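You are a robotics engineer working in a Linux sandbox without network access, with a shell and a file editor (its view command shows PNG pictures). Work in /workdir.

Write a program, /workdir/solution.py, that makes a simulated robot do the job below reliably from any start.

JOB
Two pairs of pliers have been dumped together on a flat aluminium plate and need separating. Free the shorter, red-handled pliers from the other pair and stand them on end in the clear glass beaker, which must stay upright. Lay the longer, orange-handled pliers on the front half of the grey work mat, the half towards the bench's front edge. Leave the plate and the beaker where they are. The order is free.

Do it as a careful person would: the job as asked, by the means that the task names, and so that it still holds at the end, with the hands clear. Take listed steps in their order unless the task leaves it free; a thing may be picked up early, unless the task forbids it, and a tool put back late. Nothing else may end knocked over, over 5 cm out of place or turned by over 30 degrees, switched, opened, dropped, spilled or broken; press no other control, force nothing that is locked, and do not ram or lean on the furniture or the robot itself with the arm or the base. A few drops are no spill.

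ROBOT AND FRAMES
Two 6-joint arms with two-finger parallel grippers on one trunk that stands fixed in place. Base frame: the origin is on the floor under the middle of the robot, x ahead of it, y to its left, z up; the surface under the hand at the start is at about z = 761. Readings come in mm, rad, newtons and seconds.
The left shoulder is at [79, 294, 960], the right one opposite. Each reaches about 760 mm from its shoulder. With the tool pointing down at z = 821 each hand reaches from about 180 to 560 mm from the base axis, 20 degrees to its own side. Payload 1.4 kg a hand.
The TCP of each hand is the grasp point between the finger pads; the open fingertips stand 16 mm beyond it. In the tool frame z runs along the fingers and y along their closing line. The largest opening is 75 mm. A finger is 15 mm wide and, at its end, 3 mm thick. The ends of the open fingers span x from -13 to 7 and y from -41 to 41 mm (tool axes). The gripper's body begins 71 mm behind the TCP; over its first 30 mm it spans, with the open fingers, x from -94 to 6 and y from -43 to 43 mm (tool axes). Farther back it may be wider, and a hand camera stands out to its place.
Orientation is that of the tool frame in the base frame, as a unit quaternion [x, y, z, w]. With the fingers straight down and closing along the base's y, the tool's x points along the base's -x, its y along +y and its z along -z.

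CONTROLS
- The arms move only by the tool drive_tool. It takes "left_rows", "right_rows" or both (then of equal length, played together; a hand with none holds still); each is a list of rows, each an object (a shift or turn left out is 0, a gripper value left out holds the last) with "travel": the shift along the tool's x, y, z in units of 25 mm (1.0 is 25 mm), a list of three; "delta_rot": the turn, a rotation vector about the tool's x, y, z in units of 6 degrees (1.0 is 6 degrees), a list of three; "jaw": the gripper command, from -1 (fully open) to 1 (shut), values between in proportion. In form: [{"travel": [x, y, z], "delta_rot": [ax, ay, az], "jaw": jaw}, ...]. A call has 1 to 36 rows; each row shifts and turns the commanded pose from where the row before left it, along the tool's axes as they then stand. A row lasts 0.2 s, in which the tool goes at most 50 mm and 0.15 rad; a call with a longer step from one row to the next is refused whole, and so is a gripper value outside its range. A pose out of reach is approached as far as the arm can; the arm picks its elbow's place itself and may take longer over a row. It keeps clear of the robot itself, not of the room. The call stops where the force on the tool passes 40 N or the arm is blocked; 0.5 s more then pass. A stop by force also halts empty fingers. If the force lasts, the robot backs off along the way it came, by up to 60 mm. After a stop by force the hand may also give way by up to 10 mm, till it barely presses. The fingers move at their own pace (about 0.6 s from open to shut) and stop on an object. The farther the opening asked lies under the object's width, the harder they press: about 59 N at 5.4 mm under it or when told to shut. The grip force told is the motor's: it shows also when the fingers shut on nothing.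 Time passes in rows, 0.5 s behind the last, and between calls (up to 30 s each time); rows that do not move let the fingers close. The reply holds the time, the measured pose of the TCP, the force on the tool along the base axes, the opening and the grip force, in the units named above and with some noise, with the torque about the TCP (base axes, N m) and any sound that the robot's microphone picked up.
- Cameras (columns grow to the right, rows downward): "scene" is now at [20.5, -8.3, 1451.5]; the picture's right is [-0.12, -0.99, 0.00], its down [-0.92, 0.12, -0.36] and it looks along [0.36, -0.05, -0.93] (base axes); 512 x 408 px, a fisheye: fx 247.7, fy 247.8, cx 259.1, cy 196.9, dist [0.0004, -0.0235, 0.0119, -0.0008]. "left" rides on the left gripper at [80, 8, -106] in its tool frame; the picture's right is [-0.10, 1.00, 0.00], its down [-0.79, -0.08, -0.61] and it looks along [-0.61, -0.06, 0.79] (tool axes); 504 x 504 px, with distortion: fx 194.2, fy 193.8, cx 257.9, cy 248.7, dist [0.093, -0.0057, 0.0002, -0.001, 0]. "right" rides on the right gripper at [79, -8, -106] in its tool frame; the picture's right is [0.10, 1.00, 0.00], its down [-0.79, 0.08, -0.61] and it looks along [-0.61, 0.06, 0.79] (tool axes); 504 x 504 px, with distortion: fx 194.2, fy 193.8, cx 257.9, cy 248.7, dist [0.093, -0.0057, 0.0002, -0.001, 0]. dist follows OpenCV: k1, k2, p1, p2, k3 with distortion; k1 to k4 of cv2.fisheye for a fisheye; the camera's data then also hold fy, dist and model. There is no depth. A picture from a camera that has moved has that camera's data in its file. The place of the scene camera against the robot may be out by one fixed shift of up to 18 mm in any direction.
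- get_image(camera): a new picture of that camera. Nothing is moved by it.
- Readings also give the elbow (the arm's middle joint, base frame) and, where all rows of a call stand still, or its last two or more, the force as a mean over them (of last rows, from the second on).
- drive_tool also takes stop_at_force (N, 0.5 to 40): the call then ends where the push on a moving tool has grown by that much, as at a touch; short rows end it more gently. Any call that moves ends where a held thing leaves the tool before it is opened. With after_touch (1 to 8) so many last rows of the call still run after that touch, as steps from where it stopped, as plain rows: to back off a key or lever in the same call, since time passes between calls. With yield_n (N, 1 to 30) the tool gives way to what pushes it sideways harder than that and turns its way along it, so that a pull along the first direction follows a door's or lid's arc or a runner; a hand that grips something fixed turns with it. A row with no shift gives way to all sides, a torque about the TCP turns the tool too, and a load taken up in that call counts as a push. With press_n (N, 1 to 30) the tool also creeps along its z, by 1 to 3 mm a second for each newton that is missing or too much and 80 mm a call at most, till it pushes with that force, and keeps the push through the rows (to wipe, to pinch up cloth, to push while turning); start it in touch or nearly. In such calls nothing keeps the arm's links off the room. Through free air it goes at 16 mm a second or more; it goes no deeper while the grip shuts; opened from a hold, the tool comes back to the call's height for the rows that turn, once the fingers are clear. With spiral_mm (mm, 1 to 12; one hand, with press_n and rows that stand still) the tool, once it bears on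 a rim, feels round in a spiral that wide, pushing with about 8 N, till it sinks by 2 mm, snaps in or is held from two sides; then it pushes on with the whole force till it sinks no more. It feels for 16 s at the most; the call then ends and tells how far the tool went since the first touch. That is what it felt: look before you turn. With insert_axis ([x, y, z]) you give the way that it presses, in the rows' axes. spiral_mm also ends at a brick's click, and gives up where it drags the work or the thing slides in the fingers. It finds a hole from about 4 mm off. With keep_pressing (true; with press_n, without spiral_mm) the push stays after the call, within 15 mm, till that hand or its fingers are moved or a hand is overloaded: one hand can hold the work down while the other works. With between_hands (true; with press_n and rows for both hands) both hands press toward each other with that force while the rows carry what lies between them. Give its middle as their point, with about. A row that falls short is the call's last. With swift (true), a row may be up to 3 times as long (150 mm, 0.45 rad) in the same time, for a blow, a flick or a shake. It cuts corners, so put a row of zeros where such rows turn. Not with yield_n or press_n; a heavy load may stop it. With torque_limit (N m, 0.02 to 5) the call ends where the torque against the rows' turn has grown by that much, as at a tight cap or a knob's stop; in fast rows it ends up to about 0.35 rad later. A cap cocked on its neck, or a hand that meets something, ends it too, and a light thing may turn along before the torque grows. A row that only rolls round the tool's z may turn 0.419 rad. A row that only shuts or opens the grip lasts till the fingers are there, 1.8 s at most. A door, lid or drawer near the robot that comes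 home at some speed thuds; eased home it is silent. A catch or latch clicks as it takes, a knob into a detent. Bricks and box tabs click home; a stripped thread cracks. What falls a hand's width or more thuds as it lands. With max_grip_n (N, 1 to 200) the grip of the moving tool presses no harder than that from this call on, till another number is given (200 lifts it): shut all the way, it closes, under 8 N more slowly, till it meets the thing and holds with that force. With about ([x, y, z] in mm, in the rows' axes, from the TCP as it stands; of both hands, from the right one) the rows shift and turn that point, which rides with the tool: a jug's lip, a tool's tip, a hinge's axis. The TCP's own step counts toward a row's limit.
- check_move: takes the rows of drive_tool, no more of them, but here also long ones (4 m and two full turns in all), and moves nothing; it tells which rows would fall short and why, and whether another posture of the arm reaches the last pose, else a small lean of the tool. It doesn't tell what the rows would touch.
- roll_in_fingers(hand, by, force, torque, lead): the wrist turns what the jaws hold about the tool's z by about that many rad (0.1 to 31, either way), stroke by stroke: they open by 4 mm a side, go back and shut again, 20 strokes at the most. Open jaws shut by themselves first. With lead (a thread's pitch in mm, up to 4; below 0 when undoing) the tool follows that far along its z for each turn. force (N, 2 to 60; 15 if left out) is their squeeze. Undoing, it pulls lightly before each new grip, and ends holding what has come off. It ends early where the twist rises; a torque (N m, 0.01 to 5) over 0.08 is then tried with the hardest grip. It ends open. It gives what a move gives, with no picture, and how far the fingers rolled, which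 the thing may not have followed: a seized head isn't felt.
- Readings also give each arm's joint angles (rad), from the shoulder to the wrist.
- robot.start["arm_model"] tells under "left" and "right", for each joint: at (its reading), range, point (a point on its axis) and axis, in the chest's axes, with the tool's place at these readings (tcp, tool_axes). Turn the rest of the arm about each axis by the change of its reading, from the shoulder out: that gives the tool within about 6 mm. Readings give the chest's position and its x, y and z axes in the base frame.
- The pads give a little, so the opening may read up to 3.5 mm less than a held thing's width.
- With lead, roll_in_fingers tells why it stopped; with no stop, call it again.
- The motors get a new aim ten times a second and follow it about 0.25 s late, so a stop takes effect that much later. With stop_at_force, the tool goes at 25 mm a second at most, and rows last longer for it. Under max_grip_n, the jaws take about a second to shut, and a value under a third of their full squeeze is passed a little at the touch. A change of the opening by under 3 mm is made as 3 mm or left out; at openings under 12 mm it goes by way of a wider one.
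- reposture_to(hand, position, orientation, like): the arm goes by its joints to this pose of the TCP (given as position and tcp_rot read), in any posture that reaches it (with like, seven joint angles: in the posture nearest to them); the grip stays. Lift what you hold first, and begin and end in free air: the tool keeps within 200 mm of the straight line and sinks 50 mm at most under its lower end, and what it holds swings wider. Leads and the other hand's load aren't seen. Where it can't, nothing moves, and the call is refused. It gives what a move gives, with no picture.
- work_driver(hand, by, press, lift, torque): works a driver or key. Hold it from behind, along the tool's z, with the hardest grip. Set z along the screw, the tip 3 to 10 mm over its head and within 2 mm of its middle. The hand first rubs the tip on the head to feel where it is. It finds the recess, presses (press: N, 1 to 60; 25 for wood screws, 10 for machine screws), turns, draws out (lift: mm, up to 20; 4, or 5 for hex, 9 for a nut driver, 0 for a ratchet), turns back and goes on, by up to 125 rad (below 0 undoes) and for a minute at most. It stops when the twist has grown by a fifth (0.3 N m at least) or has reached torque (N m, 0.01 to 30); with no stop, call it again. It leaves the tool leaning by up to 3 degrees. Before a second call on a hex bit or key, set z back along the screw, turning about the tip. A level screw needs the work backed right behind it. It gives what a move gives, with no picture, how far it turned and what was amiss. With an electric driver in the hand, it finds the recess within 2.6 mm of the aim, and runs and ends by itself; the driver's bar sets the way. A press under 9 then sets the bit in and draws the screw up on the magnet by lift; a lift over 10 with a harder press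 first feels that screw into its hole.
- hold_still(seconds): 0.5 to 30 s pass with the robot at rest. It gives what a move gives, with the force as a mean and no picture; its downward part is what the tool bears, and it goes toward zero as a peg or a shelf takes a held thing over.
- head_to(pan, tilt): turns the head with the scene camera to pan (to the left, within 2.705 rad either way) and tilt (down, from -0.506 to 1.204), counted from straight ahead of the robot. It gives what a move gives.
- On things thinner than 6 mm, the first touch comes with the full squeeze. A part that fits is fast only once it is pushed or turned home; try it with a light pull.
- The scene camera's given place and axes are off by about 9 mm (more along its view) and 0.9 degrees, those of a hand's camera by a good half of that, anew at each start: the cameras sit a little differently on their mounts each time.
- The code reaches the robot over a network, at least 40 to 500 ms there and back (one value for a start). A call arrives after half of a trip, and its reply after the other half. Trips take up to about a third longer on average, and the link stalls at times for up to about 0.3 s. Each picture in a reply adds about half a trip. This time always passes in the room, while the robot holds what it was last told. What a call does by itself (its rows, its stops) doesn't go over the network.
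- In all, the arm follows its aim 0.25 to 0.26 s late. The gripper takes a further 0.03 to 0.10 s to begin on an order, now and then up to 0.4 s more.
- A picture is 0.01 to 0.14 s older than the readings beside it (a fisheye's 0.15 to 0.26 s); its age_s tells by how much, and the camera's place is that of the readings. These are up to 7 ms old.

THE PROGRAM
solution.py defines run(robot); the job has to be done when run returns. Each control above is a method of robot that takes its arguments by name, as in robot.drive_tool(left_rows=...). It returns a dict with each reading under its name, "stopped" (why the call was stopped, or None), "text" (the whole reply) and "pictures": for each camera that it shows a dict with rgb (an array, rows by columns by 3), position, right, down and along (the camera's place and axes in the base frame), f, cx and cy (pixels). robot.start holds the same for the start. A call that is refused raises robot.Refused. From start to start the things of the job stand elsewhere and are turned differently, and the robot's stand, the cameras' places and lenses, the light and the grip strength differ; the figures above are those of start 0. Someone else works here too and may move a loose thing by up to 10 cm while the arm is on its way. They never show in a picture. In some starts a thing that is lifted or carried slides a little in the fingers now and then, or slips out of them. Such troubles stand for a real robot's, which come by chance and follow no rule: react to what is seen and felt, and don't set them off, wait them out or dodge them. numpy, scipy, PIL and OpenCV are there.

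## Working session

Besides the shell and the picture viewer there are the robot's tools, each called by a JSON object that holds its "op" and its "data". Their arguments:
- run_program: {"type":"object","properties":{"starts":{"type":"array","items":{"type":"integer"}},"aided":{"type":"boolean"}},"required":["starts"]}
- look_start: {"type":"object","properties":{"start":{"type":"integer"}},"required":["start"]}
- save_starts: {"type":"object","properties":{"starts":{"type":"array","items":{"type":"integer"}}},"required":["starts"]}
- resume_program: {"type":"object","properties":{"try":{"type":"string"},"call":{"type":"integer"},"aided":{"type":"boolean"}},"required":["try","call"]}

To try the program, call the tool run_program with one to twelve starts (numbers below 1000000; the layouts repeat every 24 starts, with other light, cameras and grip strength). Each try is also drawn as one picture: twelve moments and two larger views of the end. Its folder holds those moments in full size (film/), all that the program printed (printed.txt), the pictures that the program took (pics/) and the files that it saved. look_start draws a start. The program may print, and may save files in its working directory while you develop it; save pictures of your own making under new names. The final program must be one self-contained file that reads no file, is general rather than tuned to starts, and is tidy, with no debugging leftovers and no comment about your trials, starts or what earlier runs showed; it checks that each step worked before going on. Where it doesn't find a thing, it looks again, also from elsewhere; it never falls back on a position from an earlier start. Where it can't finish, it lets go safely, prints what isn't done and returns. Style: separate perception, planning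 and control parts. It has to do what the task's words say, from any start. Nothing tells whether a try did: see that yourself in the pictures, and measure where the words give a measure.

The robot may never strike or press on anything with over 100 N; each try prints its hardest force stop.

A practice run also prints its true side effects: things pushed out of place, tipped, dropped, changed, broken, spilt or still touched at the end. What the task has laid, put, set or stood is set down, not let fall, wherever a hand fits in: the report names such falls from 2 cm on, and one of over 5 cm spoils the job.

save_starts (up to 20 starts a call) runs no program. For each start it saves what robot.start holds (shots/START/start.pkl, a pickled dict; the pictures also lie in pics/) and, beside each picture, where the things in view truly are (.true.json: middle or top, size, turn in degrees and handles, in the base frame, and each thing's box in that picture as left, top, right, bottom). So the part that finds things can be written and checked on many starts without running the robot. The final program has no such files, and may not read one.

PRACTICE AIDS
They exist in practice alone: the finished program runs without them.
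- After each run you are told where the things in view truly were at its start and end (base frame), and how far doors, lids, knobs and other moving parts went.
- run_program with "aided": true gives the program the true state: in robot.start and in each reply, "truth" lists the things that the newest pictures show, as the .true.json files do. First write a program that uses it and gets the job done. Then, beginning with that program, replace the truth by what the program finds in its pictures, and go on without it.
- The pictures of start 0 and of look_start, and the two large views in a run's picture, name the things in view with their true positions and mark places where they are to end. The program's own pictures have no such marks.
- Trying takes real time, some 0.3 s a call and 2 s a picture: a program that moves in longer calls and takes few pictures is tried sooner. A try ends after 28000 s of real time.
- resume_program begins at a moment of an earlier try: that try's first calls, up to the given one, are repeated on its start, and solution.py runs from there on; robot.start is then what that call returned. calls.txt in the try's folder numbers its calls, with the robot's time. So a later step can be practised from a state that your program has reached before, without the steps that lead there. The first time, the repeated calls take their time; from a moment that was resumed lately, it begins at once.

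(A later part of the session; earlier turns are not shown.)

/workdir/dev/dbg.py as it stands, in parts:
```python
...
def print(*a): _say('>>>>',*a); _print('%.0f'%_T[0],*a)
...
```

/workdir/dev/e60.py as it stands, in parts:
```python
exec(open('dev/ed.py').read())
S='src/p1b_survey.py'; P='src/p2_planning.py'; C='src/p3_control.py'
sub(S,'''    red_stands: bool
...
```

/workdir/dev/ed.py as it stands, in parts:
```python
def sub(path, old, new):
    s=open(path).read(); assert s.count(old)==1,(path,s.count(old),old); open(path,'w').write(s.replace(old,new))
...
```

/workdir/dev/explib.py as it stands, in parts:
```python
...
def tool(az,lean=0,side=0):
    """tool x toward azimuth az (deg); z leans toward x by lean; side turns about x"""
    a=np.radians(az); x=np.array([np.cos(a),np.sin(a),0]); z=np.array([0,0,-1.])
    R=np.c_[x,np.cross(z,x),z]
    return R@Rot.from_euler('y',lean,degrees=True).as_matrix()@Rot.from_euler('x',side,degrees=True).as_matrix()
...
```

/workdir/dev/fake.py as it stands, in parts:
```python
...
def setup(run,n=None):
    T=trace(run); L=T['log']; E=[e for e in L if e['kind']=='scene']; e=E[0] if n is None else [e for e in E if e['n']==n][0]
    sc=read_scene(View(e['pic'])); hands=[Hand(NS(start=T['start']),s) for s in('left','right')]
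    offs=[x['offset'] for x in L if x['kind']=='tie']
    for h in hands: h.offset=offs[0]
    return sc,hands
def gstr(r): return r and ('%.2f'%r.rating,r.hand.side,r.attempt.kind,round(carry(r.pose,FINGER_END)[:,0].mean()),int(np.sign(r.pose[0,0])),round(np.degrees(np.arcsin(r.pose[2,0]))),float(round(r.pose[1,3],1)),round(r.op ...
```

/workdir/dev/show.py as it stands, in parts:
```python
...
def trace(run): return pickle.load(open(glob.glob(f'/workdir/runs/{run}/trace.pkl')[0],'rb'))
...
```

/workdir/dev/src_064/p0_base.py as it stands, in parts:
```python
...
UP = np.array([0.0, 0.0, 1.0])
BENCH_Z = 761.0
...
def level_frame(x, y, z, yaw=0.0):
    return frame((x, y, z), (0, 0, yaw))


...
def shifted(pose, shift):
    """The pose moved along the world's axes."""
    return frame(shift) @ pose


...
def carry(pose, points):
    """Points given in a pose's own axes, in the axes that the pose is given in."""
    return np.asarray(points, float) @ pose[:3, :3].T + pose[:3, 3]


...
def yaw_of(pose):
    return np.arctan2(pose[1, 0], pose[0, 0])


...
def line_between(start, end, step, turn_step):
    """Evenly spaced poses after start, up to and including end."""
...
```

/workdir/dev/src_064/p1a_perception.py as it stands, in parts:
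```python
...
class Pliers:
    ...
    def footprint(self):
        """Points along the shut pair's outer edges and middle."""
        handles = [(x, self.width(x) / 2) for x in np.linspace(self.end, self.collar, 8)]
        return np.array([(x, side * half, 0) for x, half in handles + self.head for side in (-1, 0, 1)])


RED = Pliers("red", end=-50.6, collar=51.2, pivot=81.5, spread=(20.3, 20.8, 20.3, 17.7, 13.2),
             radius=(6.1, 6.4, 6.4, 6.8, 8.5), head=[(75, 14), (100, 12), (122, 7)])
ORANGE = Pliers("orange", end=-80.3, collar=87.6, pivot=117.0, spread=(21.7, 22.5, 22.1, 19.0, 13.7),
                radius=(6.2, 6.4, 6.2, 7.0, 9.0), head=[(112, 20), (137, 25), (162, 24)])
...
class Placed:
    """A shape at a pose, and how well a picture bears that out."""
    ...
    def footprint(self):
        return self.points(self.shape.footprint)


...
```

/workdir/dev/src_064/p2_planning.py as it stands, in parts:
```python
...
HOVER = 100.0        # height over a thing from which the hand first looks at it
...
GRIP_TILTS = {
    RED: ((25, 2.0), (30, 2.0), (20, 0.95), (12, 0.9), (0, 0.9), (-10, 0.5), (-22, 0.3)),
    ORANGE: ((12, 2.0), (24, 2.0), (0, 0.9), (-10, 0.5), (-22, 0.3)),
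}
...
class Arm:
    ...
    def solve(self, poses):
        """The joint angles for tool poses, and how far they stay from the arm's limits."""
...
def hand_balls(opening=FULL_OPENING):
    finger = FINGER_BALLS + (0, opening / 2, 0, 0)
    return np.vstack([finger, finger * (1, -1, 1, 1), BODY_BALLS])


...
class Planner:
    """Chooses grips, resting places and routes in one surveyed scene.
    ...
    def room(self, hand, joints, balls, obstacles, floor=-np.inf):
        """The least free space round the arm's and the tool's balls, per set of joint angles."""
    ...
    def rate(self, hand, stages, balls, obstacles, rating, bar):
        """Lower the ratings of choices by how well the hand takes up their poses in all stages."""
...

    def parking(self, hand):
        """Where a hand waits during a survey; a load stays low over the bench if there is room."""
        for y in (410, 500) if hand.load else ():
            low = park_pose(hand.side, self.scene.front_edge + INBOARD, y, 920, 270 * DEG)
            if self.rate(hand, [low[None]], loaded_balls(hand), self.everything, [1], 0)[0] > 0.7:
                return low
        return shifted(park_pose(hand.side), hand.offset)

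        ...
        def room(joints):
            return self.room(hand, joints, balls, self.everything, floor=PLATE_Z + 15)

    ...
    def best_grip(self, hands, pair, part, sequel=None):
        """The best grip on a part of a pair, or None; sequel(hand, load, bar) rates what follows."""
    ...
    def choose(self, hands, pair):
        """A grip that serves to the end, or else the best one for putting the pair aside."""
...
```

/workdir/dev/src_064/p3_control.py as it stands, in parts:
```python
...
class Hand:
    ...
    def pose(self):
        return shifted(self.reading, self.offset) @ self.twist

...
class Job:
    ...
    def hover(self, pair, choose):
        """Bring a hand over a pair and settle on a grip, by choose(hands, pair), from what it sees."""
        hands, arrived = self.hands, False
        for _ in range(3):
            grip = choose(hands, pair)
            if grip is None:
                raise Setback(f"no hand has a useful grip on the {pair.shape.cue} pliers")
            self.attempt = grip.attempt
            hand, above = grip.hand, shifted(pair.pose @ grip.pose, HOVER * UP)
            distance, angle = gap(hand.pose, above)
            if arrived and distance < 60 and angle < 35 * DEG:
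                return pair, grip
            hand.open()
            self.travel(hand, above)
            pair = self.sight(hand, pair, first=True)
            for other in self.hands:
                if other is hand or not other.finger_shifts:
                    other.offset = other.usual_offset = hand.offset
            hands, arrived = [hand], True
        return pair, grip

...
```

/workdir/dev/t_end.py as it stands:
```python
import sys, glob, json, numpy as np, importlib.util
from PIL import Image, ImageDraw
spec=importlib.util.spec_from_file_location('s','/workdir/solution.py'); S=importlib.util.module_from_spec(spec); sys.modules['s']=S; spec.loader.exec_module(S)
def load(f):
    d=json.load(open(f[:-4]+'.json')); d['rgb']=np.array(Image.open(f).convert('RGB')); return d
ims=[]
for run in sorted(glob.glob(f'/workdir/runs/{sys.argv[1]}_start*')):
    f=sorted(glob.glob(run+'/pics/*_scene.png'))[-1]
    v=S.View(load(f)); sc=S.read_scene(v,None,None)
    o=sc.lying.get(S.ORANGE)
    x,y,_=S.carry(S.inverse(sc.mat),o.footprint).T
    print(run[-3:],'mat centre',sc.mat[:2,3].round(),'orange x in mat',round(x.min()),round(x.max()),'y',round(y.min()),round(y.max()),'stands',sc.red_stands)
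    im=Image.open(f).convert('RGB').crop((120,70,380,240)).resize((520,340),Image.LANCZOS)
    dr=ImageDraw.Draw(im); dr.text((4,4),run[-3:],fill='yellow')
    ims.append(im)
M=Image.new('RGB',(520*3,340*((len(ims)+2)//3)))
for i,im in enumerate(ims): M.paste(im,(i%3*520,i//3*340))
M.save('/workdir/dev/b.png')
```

View /workdir/dev/b.png

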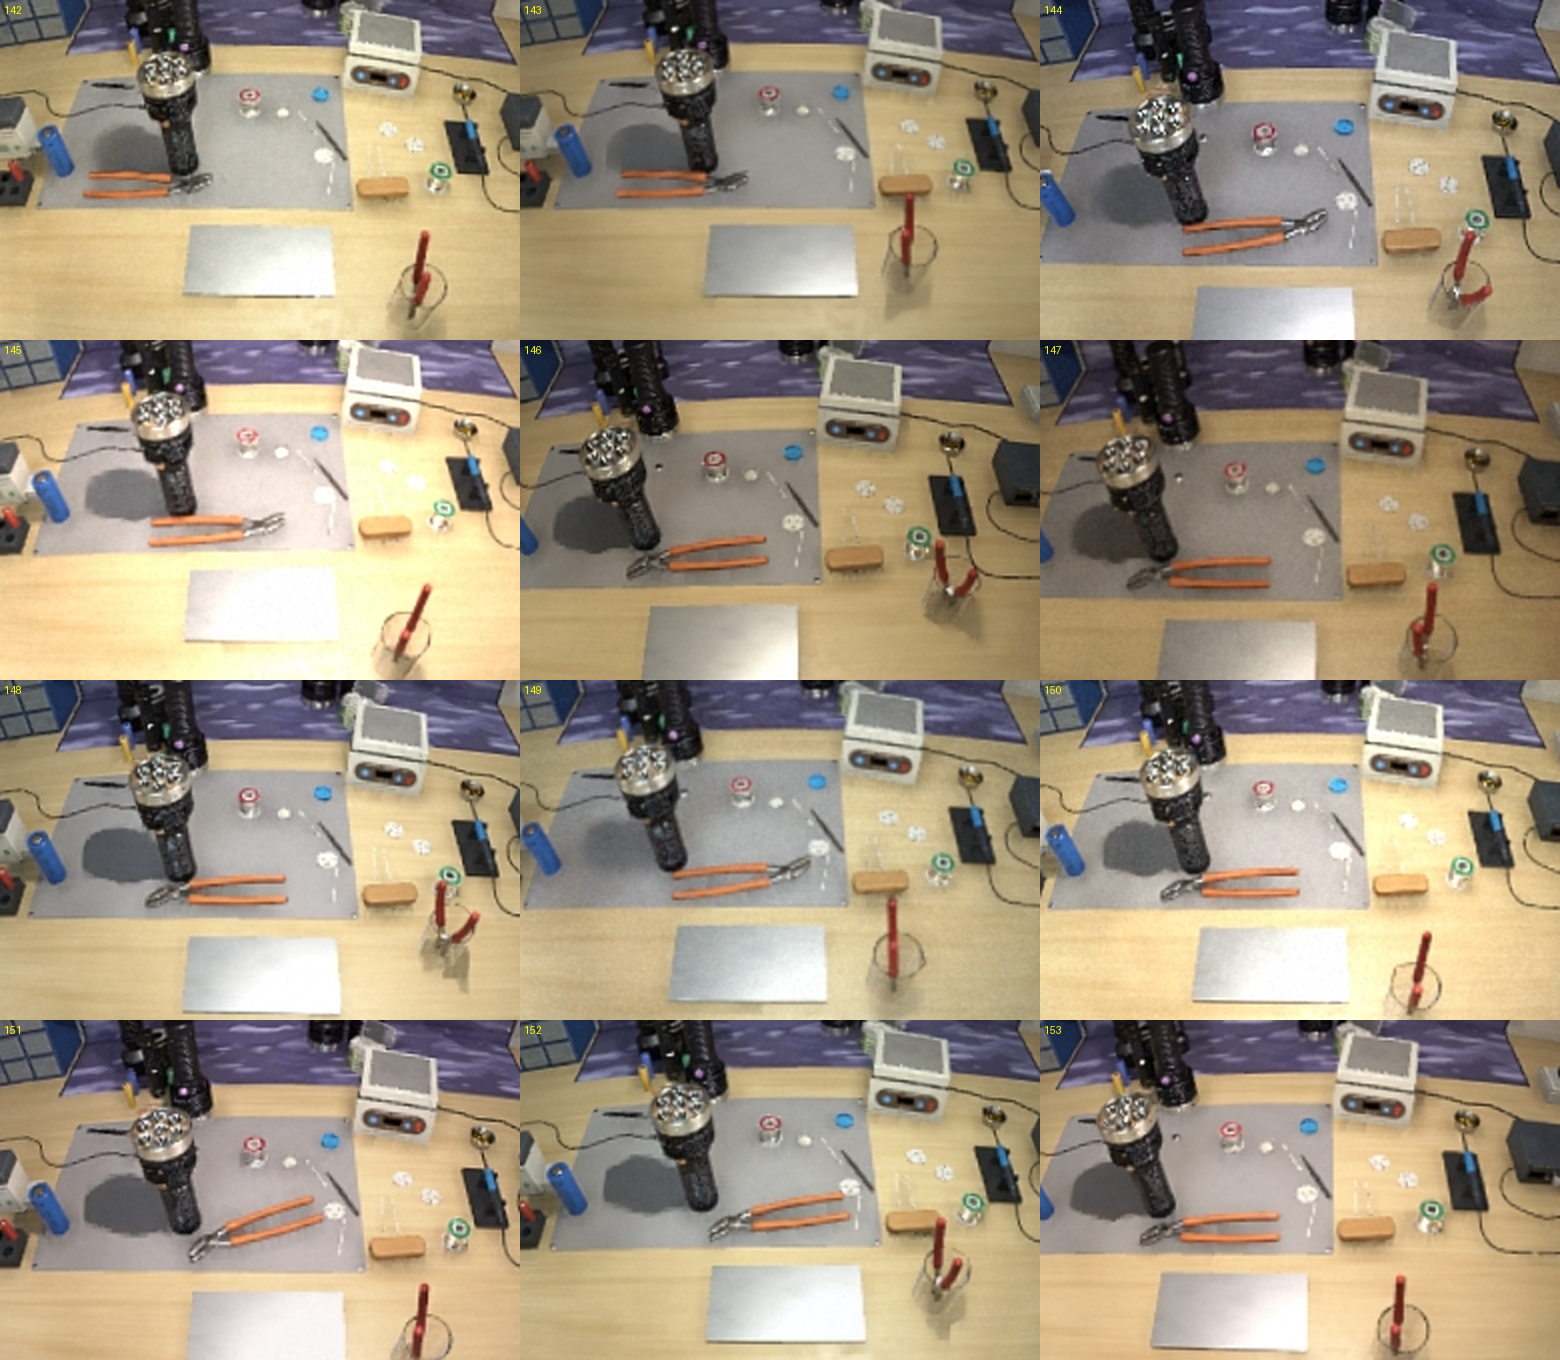

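```bash
cd /workdir; cat dev/fake.py; cat dev/t_carry.py | head -40; cat dev/ed.py; cat src/build.sh; grep -n "def map_bench" -A45 src/p1b_survey.py
```

```text
from show import *
from types import SimpleNamespace as NS
def setup(run,n=None):
    T=trace(run); L=T['log']; E=[e for e in L if e['kind']=='scene']; e=E[0] if n is None else [e for e in E if e['n']==n][0]
    sc=read_scene(View(e['pic'])); hands=[Hand(NS(start=T['start']),s) for s in('left','right')]
    offs=[x['offset'] for x in L if x['kind']=='tie']
    for h in hands: h.offset=offs[0]
    return sc,hands
def gstr(r): return r and ('%.2f'%r.rating,r.hand.side,r.attempt.kind,round(carry(r.pose,FINGER_END)[:,0].mean()),int(np.sign(r.pose[0,0])),round(np.degrees(np.arcsin(r.pose[2,0]))),float(round(r.pose[1,3],1)),round(r.opening))
import sys
from fake import *
from multiprocessing import Pool
def desc(h,path,edge):
    c=np.array([carry(q@h.load.pose,(45,0,0))+h.offset for q in path])
    return 'z %4d..%4d max %4d  edge %3d..%3d min %3d len %4d'%(c[0,2],c[-1,2],c[:,2].max(),c[0,0]-edge,c[-1,0]-edge,c[:,0].min()-edge,np.linalg.norm(np.diff(c,axis=0),axis=1).sum())
def park(p,h,path,edge):
    h.reading=path[-1]; goal=p.parking(h); q=p.route(h,goal)
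    if q is None: return ' | NO WAY'
    h.reading=q[-1]; b=p.route(h,shifted(path[-1],h.offset))
    return ' | park z%d '%goal[2,3]+desc(h,q,edge)[13:]+(' NO WAY BACK' if b is None else '')
def one(run):
    sc,hands=setup(run); p=Planner(sc,hands,[]); edge=sc.clutter[sc.clutter[:,2]==BENCH_Z][:,0].max()-20
    out='%s plate %s edge %d rim %s'%(run,sc.plate[:2,3].round(),edge,sc.rim[:2,3].round())
    red=sc.lying[RED]; g=p.choose(hands,red); h=g.hand
    h.load=centred(red.at(inverse(g.pose))); h.reading=shifted(red.pose@g.pose,80*UP-h.offset); h.opening=53
    r,mouth=p.stand(h,h.load); path=p.route(h,shifted(first_look(mouth,h.load),25*UP-15*mouth[:3,0]))
    out+='\n   red    %s %.2f '%(h.side,r)+desc(h,path,edge)
    out+=park(p,h,path,edge)
    del sc.lying[RED]; sc.red_stands=True; p=Planner(sc,hands,[]); h.load=None
    o=sc.lying[ORANGE]; g=p.choose(hands,o); h=g.hand
    h.load=centred(o.at(inverse(g.pose))); h.reading=shifted(o.pose@g.pose,80*UP-h.offset); h.opening=53
    r,spot=p.lay(h,h.load,p.mat_spots); path=p.route(h,shifted(staged(spot@inverse(h.load.pose)),25*UP))
    out+='\n   orange %s %.2f '%(h.side,r)+desc(h,path,edge)
    return out+park(p,h,path,edge)
if __name__=='__main__':
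    runs=['039_start%d'%i for i in range(72,82)]+['040_start%d'%i for i in range(82,94)]
    with Pool(6) as P:
        for o in P.imap(one,runs): print(o)
def sub(path, old, new):
    s=open(path).read(); assert s.count(old)==1,(path,s.count(old),old); open(path,'w').write(s.replace(old,new))
def between(path, start, end, new):
    s=open(path).read(); i=s.index(start); j=s.index(end,i) if end else len(s); open(path,'w').write(s[:i]+new+s[j:])
#!/bin/bash
# build.sh [dev]: joins the parts into solution.py; "dev" appends the development trace
cd /workdir
cat src/p*.py > solution.py
[ "$1" = dev ] && cat dev/dbg.py >> solution.py
python -m py_compile solution.py && wc -l solution.py
127:def map_bench(view, bare):
128-    """The x of the bench's front edge, and points that things may take up by their silhouettes."""
129-    x, y = np.meshgrid(np.arange(130, 860, 6.0), np.arange(-560, 640, 6.0), indexing="ij")
130-
131-    def seen(image, z):
132-        return view.sample(image, view.project(np.stack([x, y, z + 0 * x], -1)))
133-
134-    lit = bare & (view.light > np.median(view.light[bare]) - 0.5)
135-    front_edge = x[np.argmax(seen(1.0 * lit, BENCH_Z).mean(1) > 0.6), 0]
136-    standing = x > front_edge + 20
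137-    points = [np.column_stack([x[~standing], y[~standing], BENCH_Z + 0 * x[~standing]])]
138-    for level in range(30):
139-        z = BENCH_Z + 2 + 10 * level
140-        if level % 4 == 3:
141-            standing = ndimage.binary_dilation(standing)  # things may widen toward the top
142-        standing &= seen(1.0 * bare, z) < 0.6
143-        points.append(np.column_stack([x[standing], y[standing], z + 0 * x[standing]]))
144-    return front_edge, np.vstack(points)
145-
146-
147-def without_hand(clutter, earlier, tool):
148-    """The clutter, but as it was earlier on the side where a hand now waits over the bench."""
149-    side = np.sign(tool[1, 3])
150-    return np.vstack([clutter[side * clutter[:, 1] < 250], earlier[side * earlier[:, 1] >= 250]])
151-
152-
153-def stands_inside(view, rim, lying, stood):
154-    """Whether the red pliers stand in the beaker, which can look much like lying behind it.
155-
156-    Where they stood in it before, the match of a lying pair has to be clearly the better one.
157-    """
158-    rival = 0 if lying is None else lying.hits * (0.75 if stood else 1)
159-    return rim is not None and standing_hits(view, rim) > max(32, rival)
160-
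161-
162-def read_scene(view, last=None, last_rim=None):
163-    """Find the things of the job; the mat levels the picture and anchors the world."""
164-    match = locate(view, Placed(MAT, level_frame(650, 150, MAT_Z)), (200, 350), range(-20, 21, 2),
165-                   leeway(20, 20, 1.5, 3), (4, 3, 2, 2), 3)
166-    if not match.sound(0.5, 70):
167-        return None
168-    mat = flattened(match.pose, MAT_Z)
169-    if last and gap(mat, last.mat)[0] < 20:
170-        mat = last.mat
171-    view.pose = mat @ inverse(match.pose) @ view.pose
172-    bare = bare_pixels(view, mat)
```

```bash
cd /workdir; python3 - <<'E'
import sys; sys.path.insert(0,'dev')
from ed import *
sub('src/p2_planning.py','''    def parking(self, hand):
''','''    def lookout(self, hand, tool):
        """Where a hand first looks down on a grip; while its place is unsure, it needs more room."""
        poses = np.array([shifted(tool, (-back, 0, HOVER)) for back in (0, 20, 40)])
        return poses[self.rate(hand, [poses], hand_balls(), self.everything, [2, 0.8, 0.6], 0).argmax()]

    def parking(self, hand):
''')
sub('src/p3_control.py','''            hand, above = grip.hand, shifted(pair.pose @ grip.pose, HOVER * UP)
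''','''            hand, above = grip.hand, self.planner.lookout(grip.hand, pair.pose @ grip.pose)
''')
E
src/build.sh; awk 'length>105' src/*.py; head -12 dev/show.py
cat > dev/t_lookout.py <<'E'
from fake import *
from multiprocessing import Pool
def row(p,g,pair):
    h=g.hand; tool=pair.pose@g.pose
    poses=np.array([shifted(tool,(-b,0,HOVER)) for b in (0,20,40)])
    j,m=h.arm.solve(shifted(poses,-h.offset)); room=p.room(h,j,hand_balls(),p.everything)
    lo=p.lookout(h,tool); back=round(tool[0,3]-lo[0,3])
    way=np.array(line_between(lo,shifted(tool,42*UP),5,0.1)); jw,mw=h.arm.solve(shifted(way,-h.offset))
    return '%s room %s margin %s back %d  way room %d'%(gstr(g),room.round(),m.round(2),back,p.room(h,jw,hand_balls(),p.everything).min())
def one(run):
    sc,hands=setup(run); p=Planner(sc,hands,[]); out=run
    red=sc.lying[RED]; g=p.choose(hands,red); out+='\n  red    '+row(p,g,red)
    del sc.lying[RED]; sc.red_stands=True; p=Planner(sc,hands,[])
    o=sc.lying[ORANGE]; g=p.choose(hands,o); out+='\n  orange '+row(p,g,o)
    return out
def slipped(a):
    run,seed=a; rng=np.random.default_rng(seed)
    sc,hands=setup(run); del sc.lying[RED]; sc.red_stands=True
    x,y=carry(sc.mat,(-185+rng.uniform(-25,25),rng.uniform(-60,90),0))[:2]
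    o=sc.lying[ORANGE]=Placed(ORANGE,level_frame(x,y,769,np.radians(rng.choice([-90,90])+rng.uniform(-25,25))))
    p=Planner(sc,hands,[]); g=p.choose(hands,o)
    return '%s slipped %s '%(run,o.pose[:2,3].round())+(row(p,g,o) if g else 'NO GRIP')
if __name__=='__main__':
    runs=['039_start%d'%i for i in range(72,82)]+['040_start%d'%i for i in range(82,94)]
    with Pool(6) as P:
        for o in P.imap(one,runs):
            for l in o.split('\n')[1:]:
                if 'back 0' not in l: print(o.split('\n')[0],l)
        print('--')
        for o in P.imap(slipped,[(r,i) for i,r in enumerate(runs)]): print(o)
E
cd dev; timeout 550 python3 t_lookout.py
```

```text
1925 solution.py
# show.py RUN n1,n2,.. [cols] [zoom] [box]
from load import *
import sys
def trace(run): return pickle.load(open(glob.glob(f'/workdir/runs/{run}/trace.pkl')[0],'rb'))
SH={'red':RED,'orange':ORANGE,'line':RIM,'grey':PLATE}
def PL(d): return d and Placed(SH[d['cue']],d['pose'],d['splay'],d['hits'],d['visible'])
def overlay(L,n,zoom=1,box=None):
    E=[e for e in L if e['n']==n and 'pic' in e]; v=View(E[0]['pic']); o=np.array(box[:2] if box else (0,0))
    im=v.rgb if box is None else v.rgb[box[1]:box[3],box[0]:box[2]]; im=cv2.resize(im,None,fx=zoom,fy=zoom,interpolation=cv2.INTER_CUBIC if zoom>1 else cv2.INTER_AREA)
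    for e in E:
        v.pose=e['pose']; it=[]
        if 'm' in e and (e['kind']!='standing' or e['m']['hits']>30): it=[(PL(e['m']),(255,0,255) if e['kind']=='plate' else (0,255,0))]
--
039_start72 slipped [424. 197.] ('0.58', 'left', 'handles', 66, -1, 12, 0.0, 75) room [21. 38. 40.] margin [0.5 0.5 0.5] back 0  way room 19
039_start73 slipped [521. 242.] ('0.39', 'left', 'handles', 8, 1, 24, 0.0, 75) room [11. 27. 40.] margin [0.2 0.3 0.3] back 20  way room 15
039_start74 slipped [404. 283.] ('0.66', 'left', 'handles', 30, -1, 0, 0.0, 74) room [19. 36. 40.] margin [0.6 0.6 0.6] back 20  way room 23
039_start75 slipped [397. 225.] ('0.68', 'left', 'handles', 50, -1, 0, 0.0, 75) room [38. 40. 40.] margin [0.5 0.5 0.6] back 0  way room 38
039_start76 slipped [482. 190.] NO GRIP
039_start77 slipped [492. 269.] ('0.25', 'left', 'handles', 66, -1, 12, 0.0, 75) room [ 8. 21. 37.] margin [0.3 0.4 0.4] back 20  way room 11
039_start78 slipped [457. 215.] ('0.43', 'left', 'handles', 50, -1, 12, 0.0, 74) room [12. 21. 32.] margin [0.4 0.5 0.5] back 20  way room 15
039_start79 slipped [429. 238.] ('0.60', 'left', 'handles', 50, -1, 0, 0.0, 75) room [24. 36. 40.] margin [0.5 0.5 0.6] back 0  way room 20
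039_start80 slipped [471. 258.] ('0.56', 'left', 'handles', 30, 1, 24, 0.0, 75) room [15. 30. 40.] margin [0.4 0.4 0.4] back 20  way room 11
039_start81 slipped [515. 249.] ('0.12', 'left', 'handles', 50, -1, 0, 0.0, 75) room [ 5. 22. 28.] margin [0.2 0.3 0.4] back 20  way room 10
040_start82 slipped [498. 167.] NO GRIP
040_start83 slipped [494. 277.] ('0.60', 'left', 'handles', 8, 1, 12, 0.0, 74) room [17. 32. 40.] margin [0.3 0.4 0.4] back 20  way room 22
040_start84 slipped [530. 306.] ('0.83', 'left', 'handles', 30, 1, 12, 0.0, 74) room [27. 40. 40.] margin [0.2 0.3 0.4] back 0  way room 26
040_start85 slipped [469. 275.] ('0.30', 'left', 'handles', 82, -1, 12, 0.0, 74) room [11. 27. 40.] margin [0.4 0.4 0.5] back 20  way room 16
040_start86 slipped [438. 235.] ('0.29', 'left', 'handles', 50, -1, 0, 0.0, 75) room [ 9. 10. 23.] margin [0.3 0.4 0.5] back 40  way room 12
040_start87 slipped [510. 227.] ('0.52', 'left', 'handles', 50, -1, 12, 0.0, 74) room [15. 30. 40.] margin [0.5 0.5 0.5] back 20  way room 18
040_start88 slipped [541. 169.] ('0.33', 'left', 'handles', 66, -1, 0, 0.0, 74) room [10. 19. 28.] margin [0.2 0.3 0.4] back 20  way room 16
040_start89 slipped [476. 218.] ('0.33', 'left', 'handles', 50, -1, 12, 0.0, 74) room [10. 27. 40.] margin [0.3 0.3 0.4] back 20  way room 14
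040_start90 slipped [468. 255.] ('0.66', 'left', 'handles', 50, -1, 12, 0.0, 74) room [26. 40. 40.] margin [0.2 0.3 0.3] back 0  way room 25
040_start91 slipped [402. 323.] ('0.83', 'left', 'handles', 50, 1, 24, 0.0, 75) room [24. 38. 40.] margin [0.3 0.3 0.4] back 0  way room 23
040_start92 slipped [475. 162.] ('0.58', 'left', 'handles', 50, -1, 12, 0.0, 74) room [23. 40. 40.] margin [0.5 0.6 0.6] back 0  way room 23
040_start93 slipped [490. 242.] ('0.42', 'left', 'handles', 66, -1, 24, 0.0, 74) room [12. 30. 40.] margin [0.4 0.4 0.5] back 20  way room 17
```

```bash
cd /workdir/dev; cat > t_nogrip.py <<'E'
from fake import *
import fake, sys
from multiprocessing import Pool
G=choose_globals=Planner.choose.__globals__
runs=['039_start%d'%i for i in range(72,82)]+['040_start%d'%i for i in range(82,94)]
def slipped(a):
    run,seed=a; out=[]
    sc,hands=setup(run); del sc.lying[RED]; sc.red_stands=True
    for k in range(6):
        rng=np.random.default_rng(seed+100*k)
        x,y=carry(sc.mat,(-185+rng.uniform(-25,25),rng.uniform(-60,90),0))[:2]
        o=sc.lying[ORANGE]=Placed(ORANGE,level_frame(x,y,769,np.radians(rng.choice([-90,90])+rng.uniform(-25,25))))
        p=Planner(sc,hands,[]); g=p.choose(hands,o)
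        if g and g.rating>0.15: out.append((g.rating,None)); continue
        feet=sc.clutter[np.abs(sc.clutter[:,2]-BENCH_Z-12)<5]; d=cKDTree(feet[:,:2]).query(o.footprint[:,:2])[0].min()
        s='%s %s yaw %d foot %d: %s'%(run,o.pose[:2,3].round(),np.degrees(yaw_of(o.pose)),d,gstr(g))
        s+=' | free %s'%(gstr(p.best_grip(hands,o,'handles')),)
        old=G['GRIP_TILTS'][ORANGE]; G['GRIP_TILTS'][ORANGE]=old+((36,0.5),(-34,0.2))
        s+=' | more tilts %s'%(gstr(p.choose(hands,o)),); G['GRIP_TILTS'][ORANGE]=old
        out.append((g.rating if g else 0,s))
    return out
with Pool(6) as P:
    R=sum(P.map(slipped,[(r,i) for i,r in enumerate(runs)]),[])
for r,s in R:
    if s: print(s)
r=np.array([r for r,s in R]); print(len(r),(r==0).mean(),(r<0.15).mean())
E
time timeout 570 python3 t_nogrip.py
```

```text
039_start73 [543. 153.] yaw -85 foot 27: None | free None | more tilts None
039_start73 [545. 180.] yaw 94 foot 21: ('0.06', 'left', 'handles', 82, 1, -22, 0.0, 74) | free ('0.06', 'left', 'handles', 82, 1, -22, 0.0, 74) | more tilts ('0.20', 'left', 'handles', 66, 1, -34, 0.0, 74)
039_start73 [545. 195.] yaw -87 foot 24: None | free None | more tilts None
039_start76 [482. 190.] yaw 69 foot 4: None | free None | more tilts None
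039_start77 [487. 252.] yaw -87 foot 34: ('0.14', 'left', 'handles', 8, 1, 12, 0.0, 74) | free ('0.14', 'left', 'handles', 8, 1, 12, 0.0, 74) | more tilts ('0.14', 'left', 'handles', 8, 1, 12, 0.0, 74)
039_start80 [498. 205.] yaw -97 foot 26: None | free None | more tilts None
039_start80 [485. 142.] yaw 66 foot 16: ('0.10', 'left', 'handles', -15, 1, 24, 0.0, 75) | free ('0.10', 'left', 'handles', -15, 1, 24, 0.0, 75) | more tilts ('0.25', 'left', 'handles', 8, 1, 36, 0.0, 75)
039_start81 [515. 249.] yaw -76 foot 27: ('0.12', 'left', 'handles', 50, -1, 0, 0.0, 75) | free ('0.12', 'left', 'handles', 50, -1, 0, 0.0, 75) | more tilts ('0.12', 'left', 'handles', 50, -1, 0, 0.0, 75)
040_start82 [498. 167.] yaw 72 foot 9: None | free None | more tilts None
040_start82 [497. 213.] yaw -89 foot 24: None | free None | more tilts None
040_start83 [535. 269.] yaw -70 foot 19: None | free None | more tilts None
040_start87 [511. 195.] yaw -73 foot 27: None | free None | more tilts ('0.20', 'left', 'handles', -15, 1, 36, 0.0, 75)
040_start88 [558. 214.] yaw -85 foot 22: None | free None | more tilts None
040_start88 [562. 113.] yaw -89 foot 20: None | free None | more tilts None
040_start92 [502. 197.] yaw -82 foot 25: ('0.03', 'left', 'handles', -15, 1, 24, 0.0, 75) | free ('0.03', 'left', 'handles', -15, 1, 24, 0.0, 75) | more tilts ('0.23', 'left', 'handles', 8, 1, 36, 0.0, 75)
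132 0.07575757575757576 0.11363636363636363
real	2m16.783s
user	4m22.252s
sys	0m1.140s
```

```bash
cd /workdir; python3 - <<'E'
import sys; sys.path.insert(0,'dev')
from ed import *
sub('src/p2_planning.py','''    ORANGE: ((12, 2.0), (24, 2.0), (0, 0.9), (-10, 0.5), (-22, 0.3)),''','''    ORANGE: ((12, 2.0), (24, 2.0), (0, 0.9), (-10, 0.5), (-22, 0.3), (35, 0.25)),''')
E
cat > dev/exp_lean.py <<'E'

# experiment: steep lean and set-back first look, always
GRIP_TILTS[ORANGE] = ((35, 2.0), (12, 0.1))
def _lookout(self, hand, tool):
    poses = np.array([shifted(tool, (-back, 0, HOVER)) for back in (40, 20, 0)])
    return poses[self.rate(hand, [poses], hand_balls(), self.everything, [0.6, 0.4, 0.2], 0).argmax()]
Planner.lookout = _lookout
E
src/build.sh dev; cat dev/exp_lean.py >> solution.py
```

```text
2007 solution.py
```

{"op": "run_program", "data": {"starts": [143,150,153]}}

```text
start 143: the program ran to its end; ended at 202 s after 122 calls; force stops 0; side effects: none; picture: runs/065_start143/film.png
truly, at the start (base frame, mm): pliers middle [420.0, 35.0, 789.0], turned -91.0 degrees; beaker top [395.0, -165.0, 765.0], turned -118.0 degrees; water pump pliers middle [420.0, 29.0, 777.0], turned -90.0 degrees; grey work mat top [630.0, 165.0, 762.0], turned -90.0 degrees; lab beaker middle [396.0, -164.0, 808.0], turned -118.0 degrees; aluminium cooling plate middle [420.0, 30.0, 765.0], turned -90.0 degrees; big fan flashlight button middle [590.0, 188.0, 910.0], slid to -0.0 (shut 0.0, open 1.0); big fan flashlight middle [623.0, 178.0, 882.0], turned 73.0 degrees; nail brush middle [560.0, -185.0, 778.0], turned -85.0 degrees; cotton swab middle [595.0, -95.0, 764.0], turned -10.0 degrees
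truly, at the end (base frame, mm): pliers middle [409.0, -161.0, 850.0], turned -111.0 degrees; beaker top [395.0, -165.0, 765.0], turned -118.0 degrees; water pump pliers middle [555.0, 239.0, 770.0], turned -88.0 degrees; grey work mat top [630.0, 165.0, 762.0], turned -90.0 degrees; lab beaker middle [396.0, -164.0, 808.0], turned -118.0 degrees; battery cell middle [582.0, 506.0, 799.0], turned -90.0 degrees; cell rack middle [565.0, 540.0, 776.0], turned -90.0 degrees; battery pack middle [620.0, 425.0, 816.0], turned 60.0 degrees; solder spool middle [591.0, -296.0, 782.0], turned -60.0 degrees; battery cell middle [582.0, 574.0, 799.0], turned -20.0 degrees; soldering iron cord middle [593.0, -500.0, 767.0]; big fan flashlight middle [623.0, 178.0, 882.0], turned 73.0 degrees
truly, parts that move: big fan flashlight button slides from 0 (shut) to 1 (open) mm: -0 at the start, -0 to -0 on the way, -0 at the end; fine tweezers arm turns from 0 (shut) to 2 (open) degrees: -0 at the start, -0 to -0 on the way, -0 at the end; big fan flashlight cooling fan turns from 0 (shut) to 360 (open) degrees: -0 at the start, -0 to -0 on the way, -0 at the end
T 201

start 150: the program ran to its end; ended at 312 s after 113 calls; force stops 0; side effects: none; picture: runs/065_start150/film.png
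truly, at the start (base frame, mm): pliers middle [370.0, 85.0, 789.0], turned -91.0 degrees; beaker top [293.0, -127.0, 765.0], turned -137.0 degrees; water pump pliers middle [370.0, 79.0, 777.0], turned -90.0 degrees; grey work mat top [580.0, 215.0, 762.0], turned -90.0 degrees; lab beaker middle [294.0, -126.0, 808.0], turned -137.0 degrees; big fan flashlight button middle [540.0, 238.0, 910.0], slid to -0.0 (shut 0.0, open 1.0); aluminium cooling plate middle [370.0, 80.0, 765.0], turned -90.0 degrees; big fan flashlight middle [573.0, 228.0, 882.0], turned 73.0 degrees; nail brush middle [510.0, -135.0, 778.0], turned -85.0 degrees; big fan flashlight tail cap middle [574.0, 228.0, 772.0], turned 73.0 degrees; cotton swab middle [545.0, -45.0, 764.0], turned -10.0 degrees; solder spool middle [541.0, -246.0, 782.0], turned -60.0 degrees; cotton swab middle [592.0, -144.0, 763.0], turned 4.0 degrees; cotton swab middle [596.0, -122.0, 763.0], turned -3.0 degrees; led board middle [600.0, -35.0, 764.0], turned -90.0 degrees; battery pack middle [570.0, 475.0, 816.0], turned 60.0 degrees
truly, at the end (base frame, mm): pliers middle [308.0, -120.0, 851.0], turned -111.0 degrees; beaker top [294.0, -130.0, 765.0], turned -134.0 degrees; water pump pliers middle [345.0, 87.0, 777.0], turned -84.0 degrees; grey work mat top [580.0, 215.0, 762.0], turned -90.0 degrees; lab beaker middle [295.0, -128.0, 808.0], turned -134.0 degrees; big fan flashlight middle [573.0, 228.0, 882.0], turned 73.0 degrees; battery pack middle [570.0, 475.0, 816.0], turned 60.0 degrees; battery cell middle [532.0, 556.0, 799.0], turned -90.0 degrees; soldering iron cord middle [543.0, -450.0, 767.0]; alcohol bottle cap middle [525.0, -685.0, 894.0], turned -80.0 degrees; cell rack middle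 [515.0, 590.0, 776.0], turned -90.0 degrees; solder spool middle [541.0, -246.0, 782.0], turned -60.0 degrees; battery cell middle [532.0, 624.0, 799.0], turned -20.0 degrees; alcohol bottle middle [525.0, -685.0, 830.0], turned -80.0 degrees; aluminium cooling plate middle [370.0, 80.0, 765.0], turned -90.0 degrees; soldering iron middle [644.0, -330.0, 807.0], turned 0.0 degrees
truly, parts that move: big fan flashlight button slides from 0 (shut) to 1 (open) mm: -0 at the start, -0 to -0 on the way, -0 at the end; fine tweezers arm turns from 0 (shut) to 2 (open) degrees: -0 at the start, -0 to -0 on the way, -0 at the end; big fan flashlight cooling fan turns from 0 (shut) to 360 (open) degrees: -0 at the start, -0 to -0 on the way, -0 at the end
107 Setback: the orange pliers are not where they were.
116 Setback: no hand has a useful grip on the orange pliers.
124 Setback: no hand has a useful grip on the orange pliers.
132 Setback: no hand has a useful grip on the orange pliers.
140 Setback: no hand has a useful grip on the orange pliers.
147 Setback: no hand has a useful grip on the orange pliers.
154 Setback: no hand has a useful grip on the orange pliers.
162 Setback: no hand has a useful grip on the orange pliers.
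169 Setback: no hand has a useful grip on the orange pliers.
177 Setback: no hand has a useful grip on the orange pliers.
185 Setback: no hand has a useful grip on the orange pliers.
194 Setback: no hand has a useful grip on the orange pliers.
202 Setback: no hand has a useful grip on the orange pliers.
210 Setback: no hand has a useful grip on the orange pliers.
219 Setback: no hand has a useful grip on the orange pliers.
227 Setback: no hand has a useful grip on the orange pliers.
236 Setback: no hand has a useful grip on the orange pliers.
244 Setback: no hand has a useful grip on the orange pliers.
253 Setback: no hand has a useful grip on the orange pliers.
262 Setback: no hand has a useful grip on the orange pliers.
270 Setback: no hand has a useful grip on the orange pliers.
278 Setback: no hand has a useful grip on the orange pliers.
287 Setback: no hand has a useful grip on the orange pliers.
295 Setback: no hand has a useful grip on the orange pliers.
304 Setback: no hand has a useful grip on the orange pliers.
312 Not done: the orange pliers do not lie on the mat's front half.
T 312

start 153: the program ran to its end; ended at 161 s after 117 calls; force stops 0; side effects: none; picture: runs/065_start153/film.png
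truly, at the start (base frame, mm): pliers middle [370.0, 135.0, 789.0], turned -91.0 degrees; beaker top [305.0, -120.0, 765.0], turned -64.0 degrees; water pump pliers middle [370.0, 129.0, 777.0], turned -90.0 degrees; grey work mat top [580.0, 265.0, 762.0], turned -90.0 degrees; lab beaker middle [304.0, -118.0, 808.0], turned -64.0 degrees; aluminium cooling plate middle [370.0, 130.0, 765.0], turned -90.0 degrees; big fan flashlight button middle [540.0, 288.0, 910.0], slid to -0.0 (shut 0.0, open 1.0); nail brush middle [510.0, -85.0, 778.0], turned -85.0 degrees; big fan flashlight middle [573.0, 278.0, 882.0], turned 73.0 degrees; solder spool middle [541.0, -196.0, 782.0], turned -60.0 degrees; cotton swab middle [545.0, 5.0, 764.0], turned -10.0 degrees; big fan flashlight tail cap middle [574.0, 278.0, 772.0], turned 73.0 degrees; cotton swab middle [592.0, -94.0, 763.0], turned 4.0 degrees; cotton swab middle [596.0, -72.0, 763.0], turned -3.0 degrees; led board middle [600.0, 15.0, 764.0], turned -90.0 degrees; soldering iron middle [644.0, -280.0, 807.0], turned 0.0 degrees
truly, at the end (base frame, mm): pliers middle [318.0, -113.0, 850.0], turned -132.0 degrees; beaker top [305.0, -120.0, 765.0], turned -64.0 degrees; water pump pliers middle [512.0, 225.0, 770.0], turned 93.0 degrees; grey work mat top [580.0, 265.0, 762.0], turned -90.0 degrees; big fan flashlight middle [573.0, 278.0, 882.0], turned 73.0 degrees; lab beaker middle [304.0, -118.0, 808.0], turned -64.0 degrees; alcohol bottle cap middle [525.0, -635.0, 894.0], turned -80.0 degrees; soldering iron cord middle [543.0, -400.0, 767.0]; battery pack middle [570.0, 525.0, 816.0], turned 60.0 degrees; aluminium cooling plate middle [371.0, 129.0, 765.0], turned -90.0 degrees; alcohol bottle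 middle [525.0, -635.0, 830.0], turned -80.0 degrees; battery cell middle [532.0, 606.0, 799.0], turned -90.0 degrees; big fan flashlight tail cap middle [574.0, 278.0, 772.0], turned 73.0 degrees; solder spool middle [541.0, -196.0, 782.0], turned -60.0 degrees; cell rack middle [515.0, 640.0, 776.0], turned -90.0 degrees; soldering iron middle [644.0, -280.0, 807.0], turned 0.0 degrees
truly, parts that move: big fan flashlight button slides from 0 (shut) to 1 (open) mm: -0 at the start, -0 to -0 on the way, -0 at the end; solder station heat dial turns from -120 (shut) to 120 (open) degrees: -120 at the start, -120 to -120 on the way, -120 at the end; fine tweezers arm turns from 0 (shut) to 2 (open) degrees: -0 at the start, -0 to -0 on the way, -0 at the end; big fan flashlight cooling fan turns from 0 (shut) to 360 (open) degrees: -0 at the start, -0 to -0 on the way, -0 at the end
T 161
```

```bash
cd /workdir; for s in 143 150 153; do echo == $s; grep -n "PICK\|LAY\|shut \|>>>>\|FAILED" runs/065_start$s/trace.txt | cut -c1-170 | head -14; done; sed -n '/SCENE.*stands True/,+8p' runs/065_start150/trace.txt | head -24 | cut -c1-200; src/build.sh >/dev/null; cd dev; cat > t_150.py <<'E'
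from fake import *
T=trace('065_start150'); E=[e for e in T['log'] if e['kind']=='scene']
sc,hands=setup('065_start150',E[3]['n']); print(list(sc.lying),sc.red_stands,sc.rim is not None)
sc.red_stands=True; sc.lying.pop(RED,None)
p=Planner(sc,hands,[]); o=sc.lying[ORANGE]; print(o.pose[:3,3].round(),gstr(p.choose(hands,o)))
G=Planner.choose.__globals__
for t in (12,24,0,-10,-22,35):
    G['GRIP_TILTS'][ORANGE]=((t,2.0),); print(t,gstr(p.choose(hands,o)), gstr(p.best_grip(hands,o,'handles')))
E
python3 t_150.py
```

```text
== 143
4:  9.4 PICK red ['handles', 'finish'] ('0.78', 'left', 12, 1, 25, -4.5, 75)
9: 18.7 PICK red ['handles', 'finish'] ('0.93', 'left', 12, 1, 25, -5.5, 75)
20: 38.5   shut 54.5 fingers 4 [-6.9  1.2 -8.7]
51:107.9 PICK orange ['handles', 'finish'] ('0.27', 'left', 82, 1, 35, 0.0, 75)
55:120.8 PICK orange ['handles', 'finish'] ('0.24', 'left', 82, 1, 35, 0.0, 75)
67:160.5   shut 49.8 fingers 5 [-7.   1.3 -8.7]
68:165.0   #19 held FAILED 25/35 change [ 11.    5.1 -30.7] [ -3.9 -24.3   0.8] grip at [78.7 -0.8 10.7] splay 0.1
71:165.0 LAY 0.20 (array([557.9, 235.2, 775.7]), array([-92.,   0.,  15.]))
== 150
4:  8.1 PICK red ['handles', 'finish'] ('1.00', 'left', 12, 1, 25, -4.5, 75)
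9: 16.4 PICK red ['handles', 'finish'] ('0.87', 'left', 12, 1, 20, -5.7, 75)
20: 32.4   shut 52.4 fingers 4 [ 0.8 -3.4 -4.7]
38: 59.7   #11 rim FAILED
50: 90.8 PICK orange ['handles', 'finish'] ('0.33', 'left', 50, 1, 35, 0.0, 74)
54:102.9 PICK orange ['handles', 'finish'] ('0.33', 'left', 50, 1, 35, 0.0, 74)
57:107.3   #16 near FAILED 30/68 [389.8 120.6 776.6] [-101.8    0.    -0. ] splay 0.6
58:107.3 >>>> Setback: the orange pliers are not where they were.
63:115.8 PICK orange ['handles'] None
64:115.8 PICK orange ['head'] None
65:115.8 >>>> Setback: no hand has a useful grip on the orange pliers.
68:123.8 PICK orange ['handles'] None
69:123.8 PICK orange ['head'] None
70:123.8 >>>> Setback: no hand has a useful grip on the orange pliers.
== 153
4:  8.1 PICK red ['handles', 'finish'] ('0.97', 'left', 12, 1, 25, -4.2, 75)
9: 15.5 PICK red ['handles', 'finish'] ('0.97', 'left', 12, 1, 25, -5.8, 75)
20: 32.0   shut 53.0 fingers 4 [ 3.   3.7 -3.5]
51: 87.6 PICK orange ['handles', 'finish'] ('0.58', 'left', 50, 1, 35, 0.0, 74)
55: 98.1 PICK orange ['handles', 'finish'] ('0.58', 'left', 50, 1, 35, 0.0, 74)
67:117.3   shut 54.4 fingers 5 [ 3.   3.7 -3.5]
71:121.1 LAY 0.57 (array([504.1, 229.3, 773.1]), array([92.,  0., -8.]))
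 90.8 #14 SCENE plate [380.7  75.2] rim [ 305.5 -133.5] stands True {'orange': [388, 115, 776, -92, 0, 94]}
 90.8 PICK orange ['handles', 'finish'] ('0.33', 'left', 50, 1, 35, 0.0, 74)
102.9   sweep left 74.5 [340.   75.5 891.3] lag [2.4 2.  3. ] 0.9deg
102.9   #15 tie d [ 0.9 -0.3 -1.9] offset [ 9.7 -1.5 -1.1] twist [-0.5 -0.8  1.6]
102.9   #15 near 82/94 [386.6 114.6 776. ] [-90.8  -0.2  -0. ] splay 0.0
102.9 PICK orange ['handles', 'finish'] ('0.33', 'left', 50, 1, 35, 0.0, 74)
107.3   move to [386.   71.8 830.6] left [ 1.2 -0.4 -1. ] 0.3deg lag [-3.1 -1.3 -1.5]
107.3   #16 tie d [-0.8 -1.  -0.4] offset [ 8.9 -2.5 -1.5] twist [-0.7 -0.4  1.9]
107.3   #16 near FAILED 30/68 [389.8 120.6 776.6] [-101.8    0.    -0. ] splay 0.6
115.8 #17 SCENE plate [379.9  75.8] rim [ 305. -133.] stands True {'orange': [371, 123, 776, -94, 10, 94]}
115.8 PICK orange ['handles'] None
115.8 PICK orange ['head'] None
115.8 >>>> Setback: no hand has a useful grip on the orange pliers.
123.8   standing 74
123.8 #18 SCENE plate [379.9  75.8] rim [ 304.9 -132.8] stands True {'orange': [371, 123, 776, -94, 10, 94]}
123.8 PICK orange ['handles'] None
123.8 PICK orange ['head'] None
123.8 >>>> Setback: no hand has a useful grip on the orange pliers.
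131.7 #19 SCENE plate [379.9  75.9] rim [ 304.9 -132.9] stands True {'orange': [371, 124, 776, -94, 10, 94]}
131.7 PICK orange ['handles', 'finish'] None
131.7 PICK orange ['handles', 'put_aside'] None
131.7 >>>> Setback: no hand has a useful grip on the orange pliers.
139.6   standing 76
139.6 #20 SCENE plate [380.   75.4] rim [ 304.7 -133. ] stands True {'orange': [371, 123, 776, -94, 10, 94]}
[<load.Pliers object at 0x7fd847c2de50>] True True
[371. 124. 776.] ('0.30', 'left', 'handles', 82, -1, 0, 0.0, 74)
12 None None
24 None None
0 ('0.30', 'left', 'handles', 82, -1, 0, 0.0, 74) ('0.30', 'left', 'handles', 82, -1, 0, 0.0, 74)
-10 ('0.30', 'left', 'handles', 82, -1, -10, 0.0, 75) ('0.30', 'right', 'handles', 82, 1, -10, 0.0, 75)
-22 ('0.30', 'left', 'handles', 82, -1, -22, 0.0, 74) ('0.30', 'left', 'handles', 82, -1, -22, 0.0, 74)
35 None None
```

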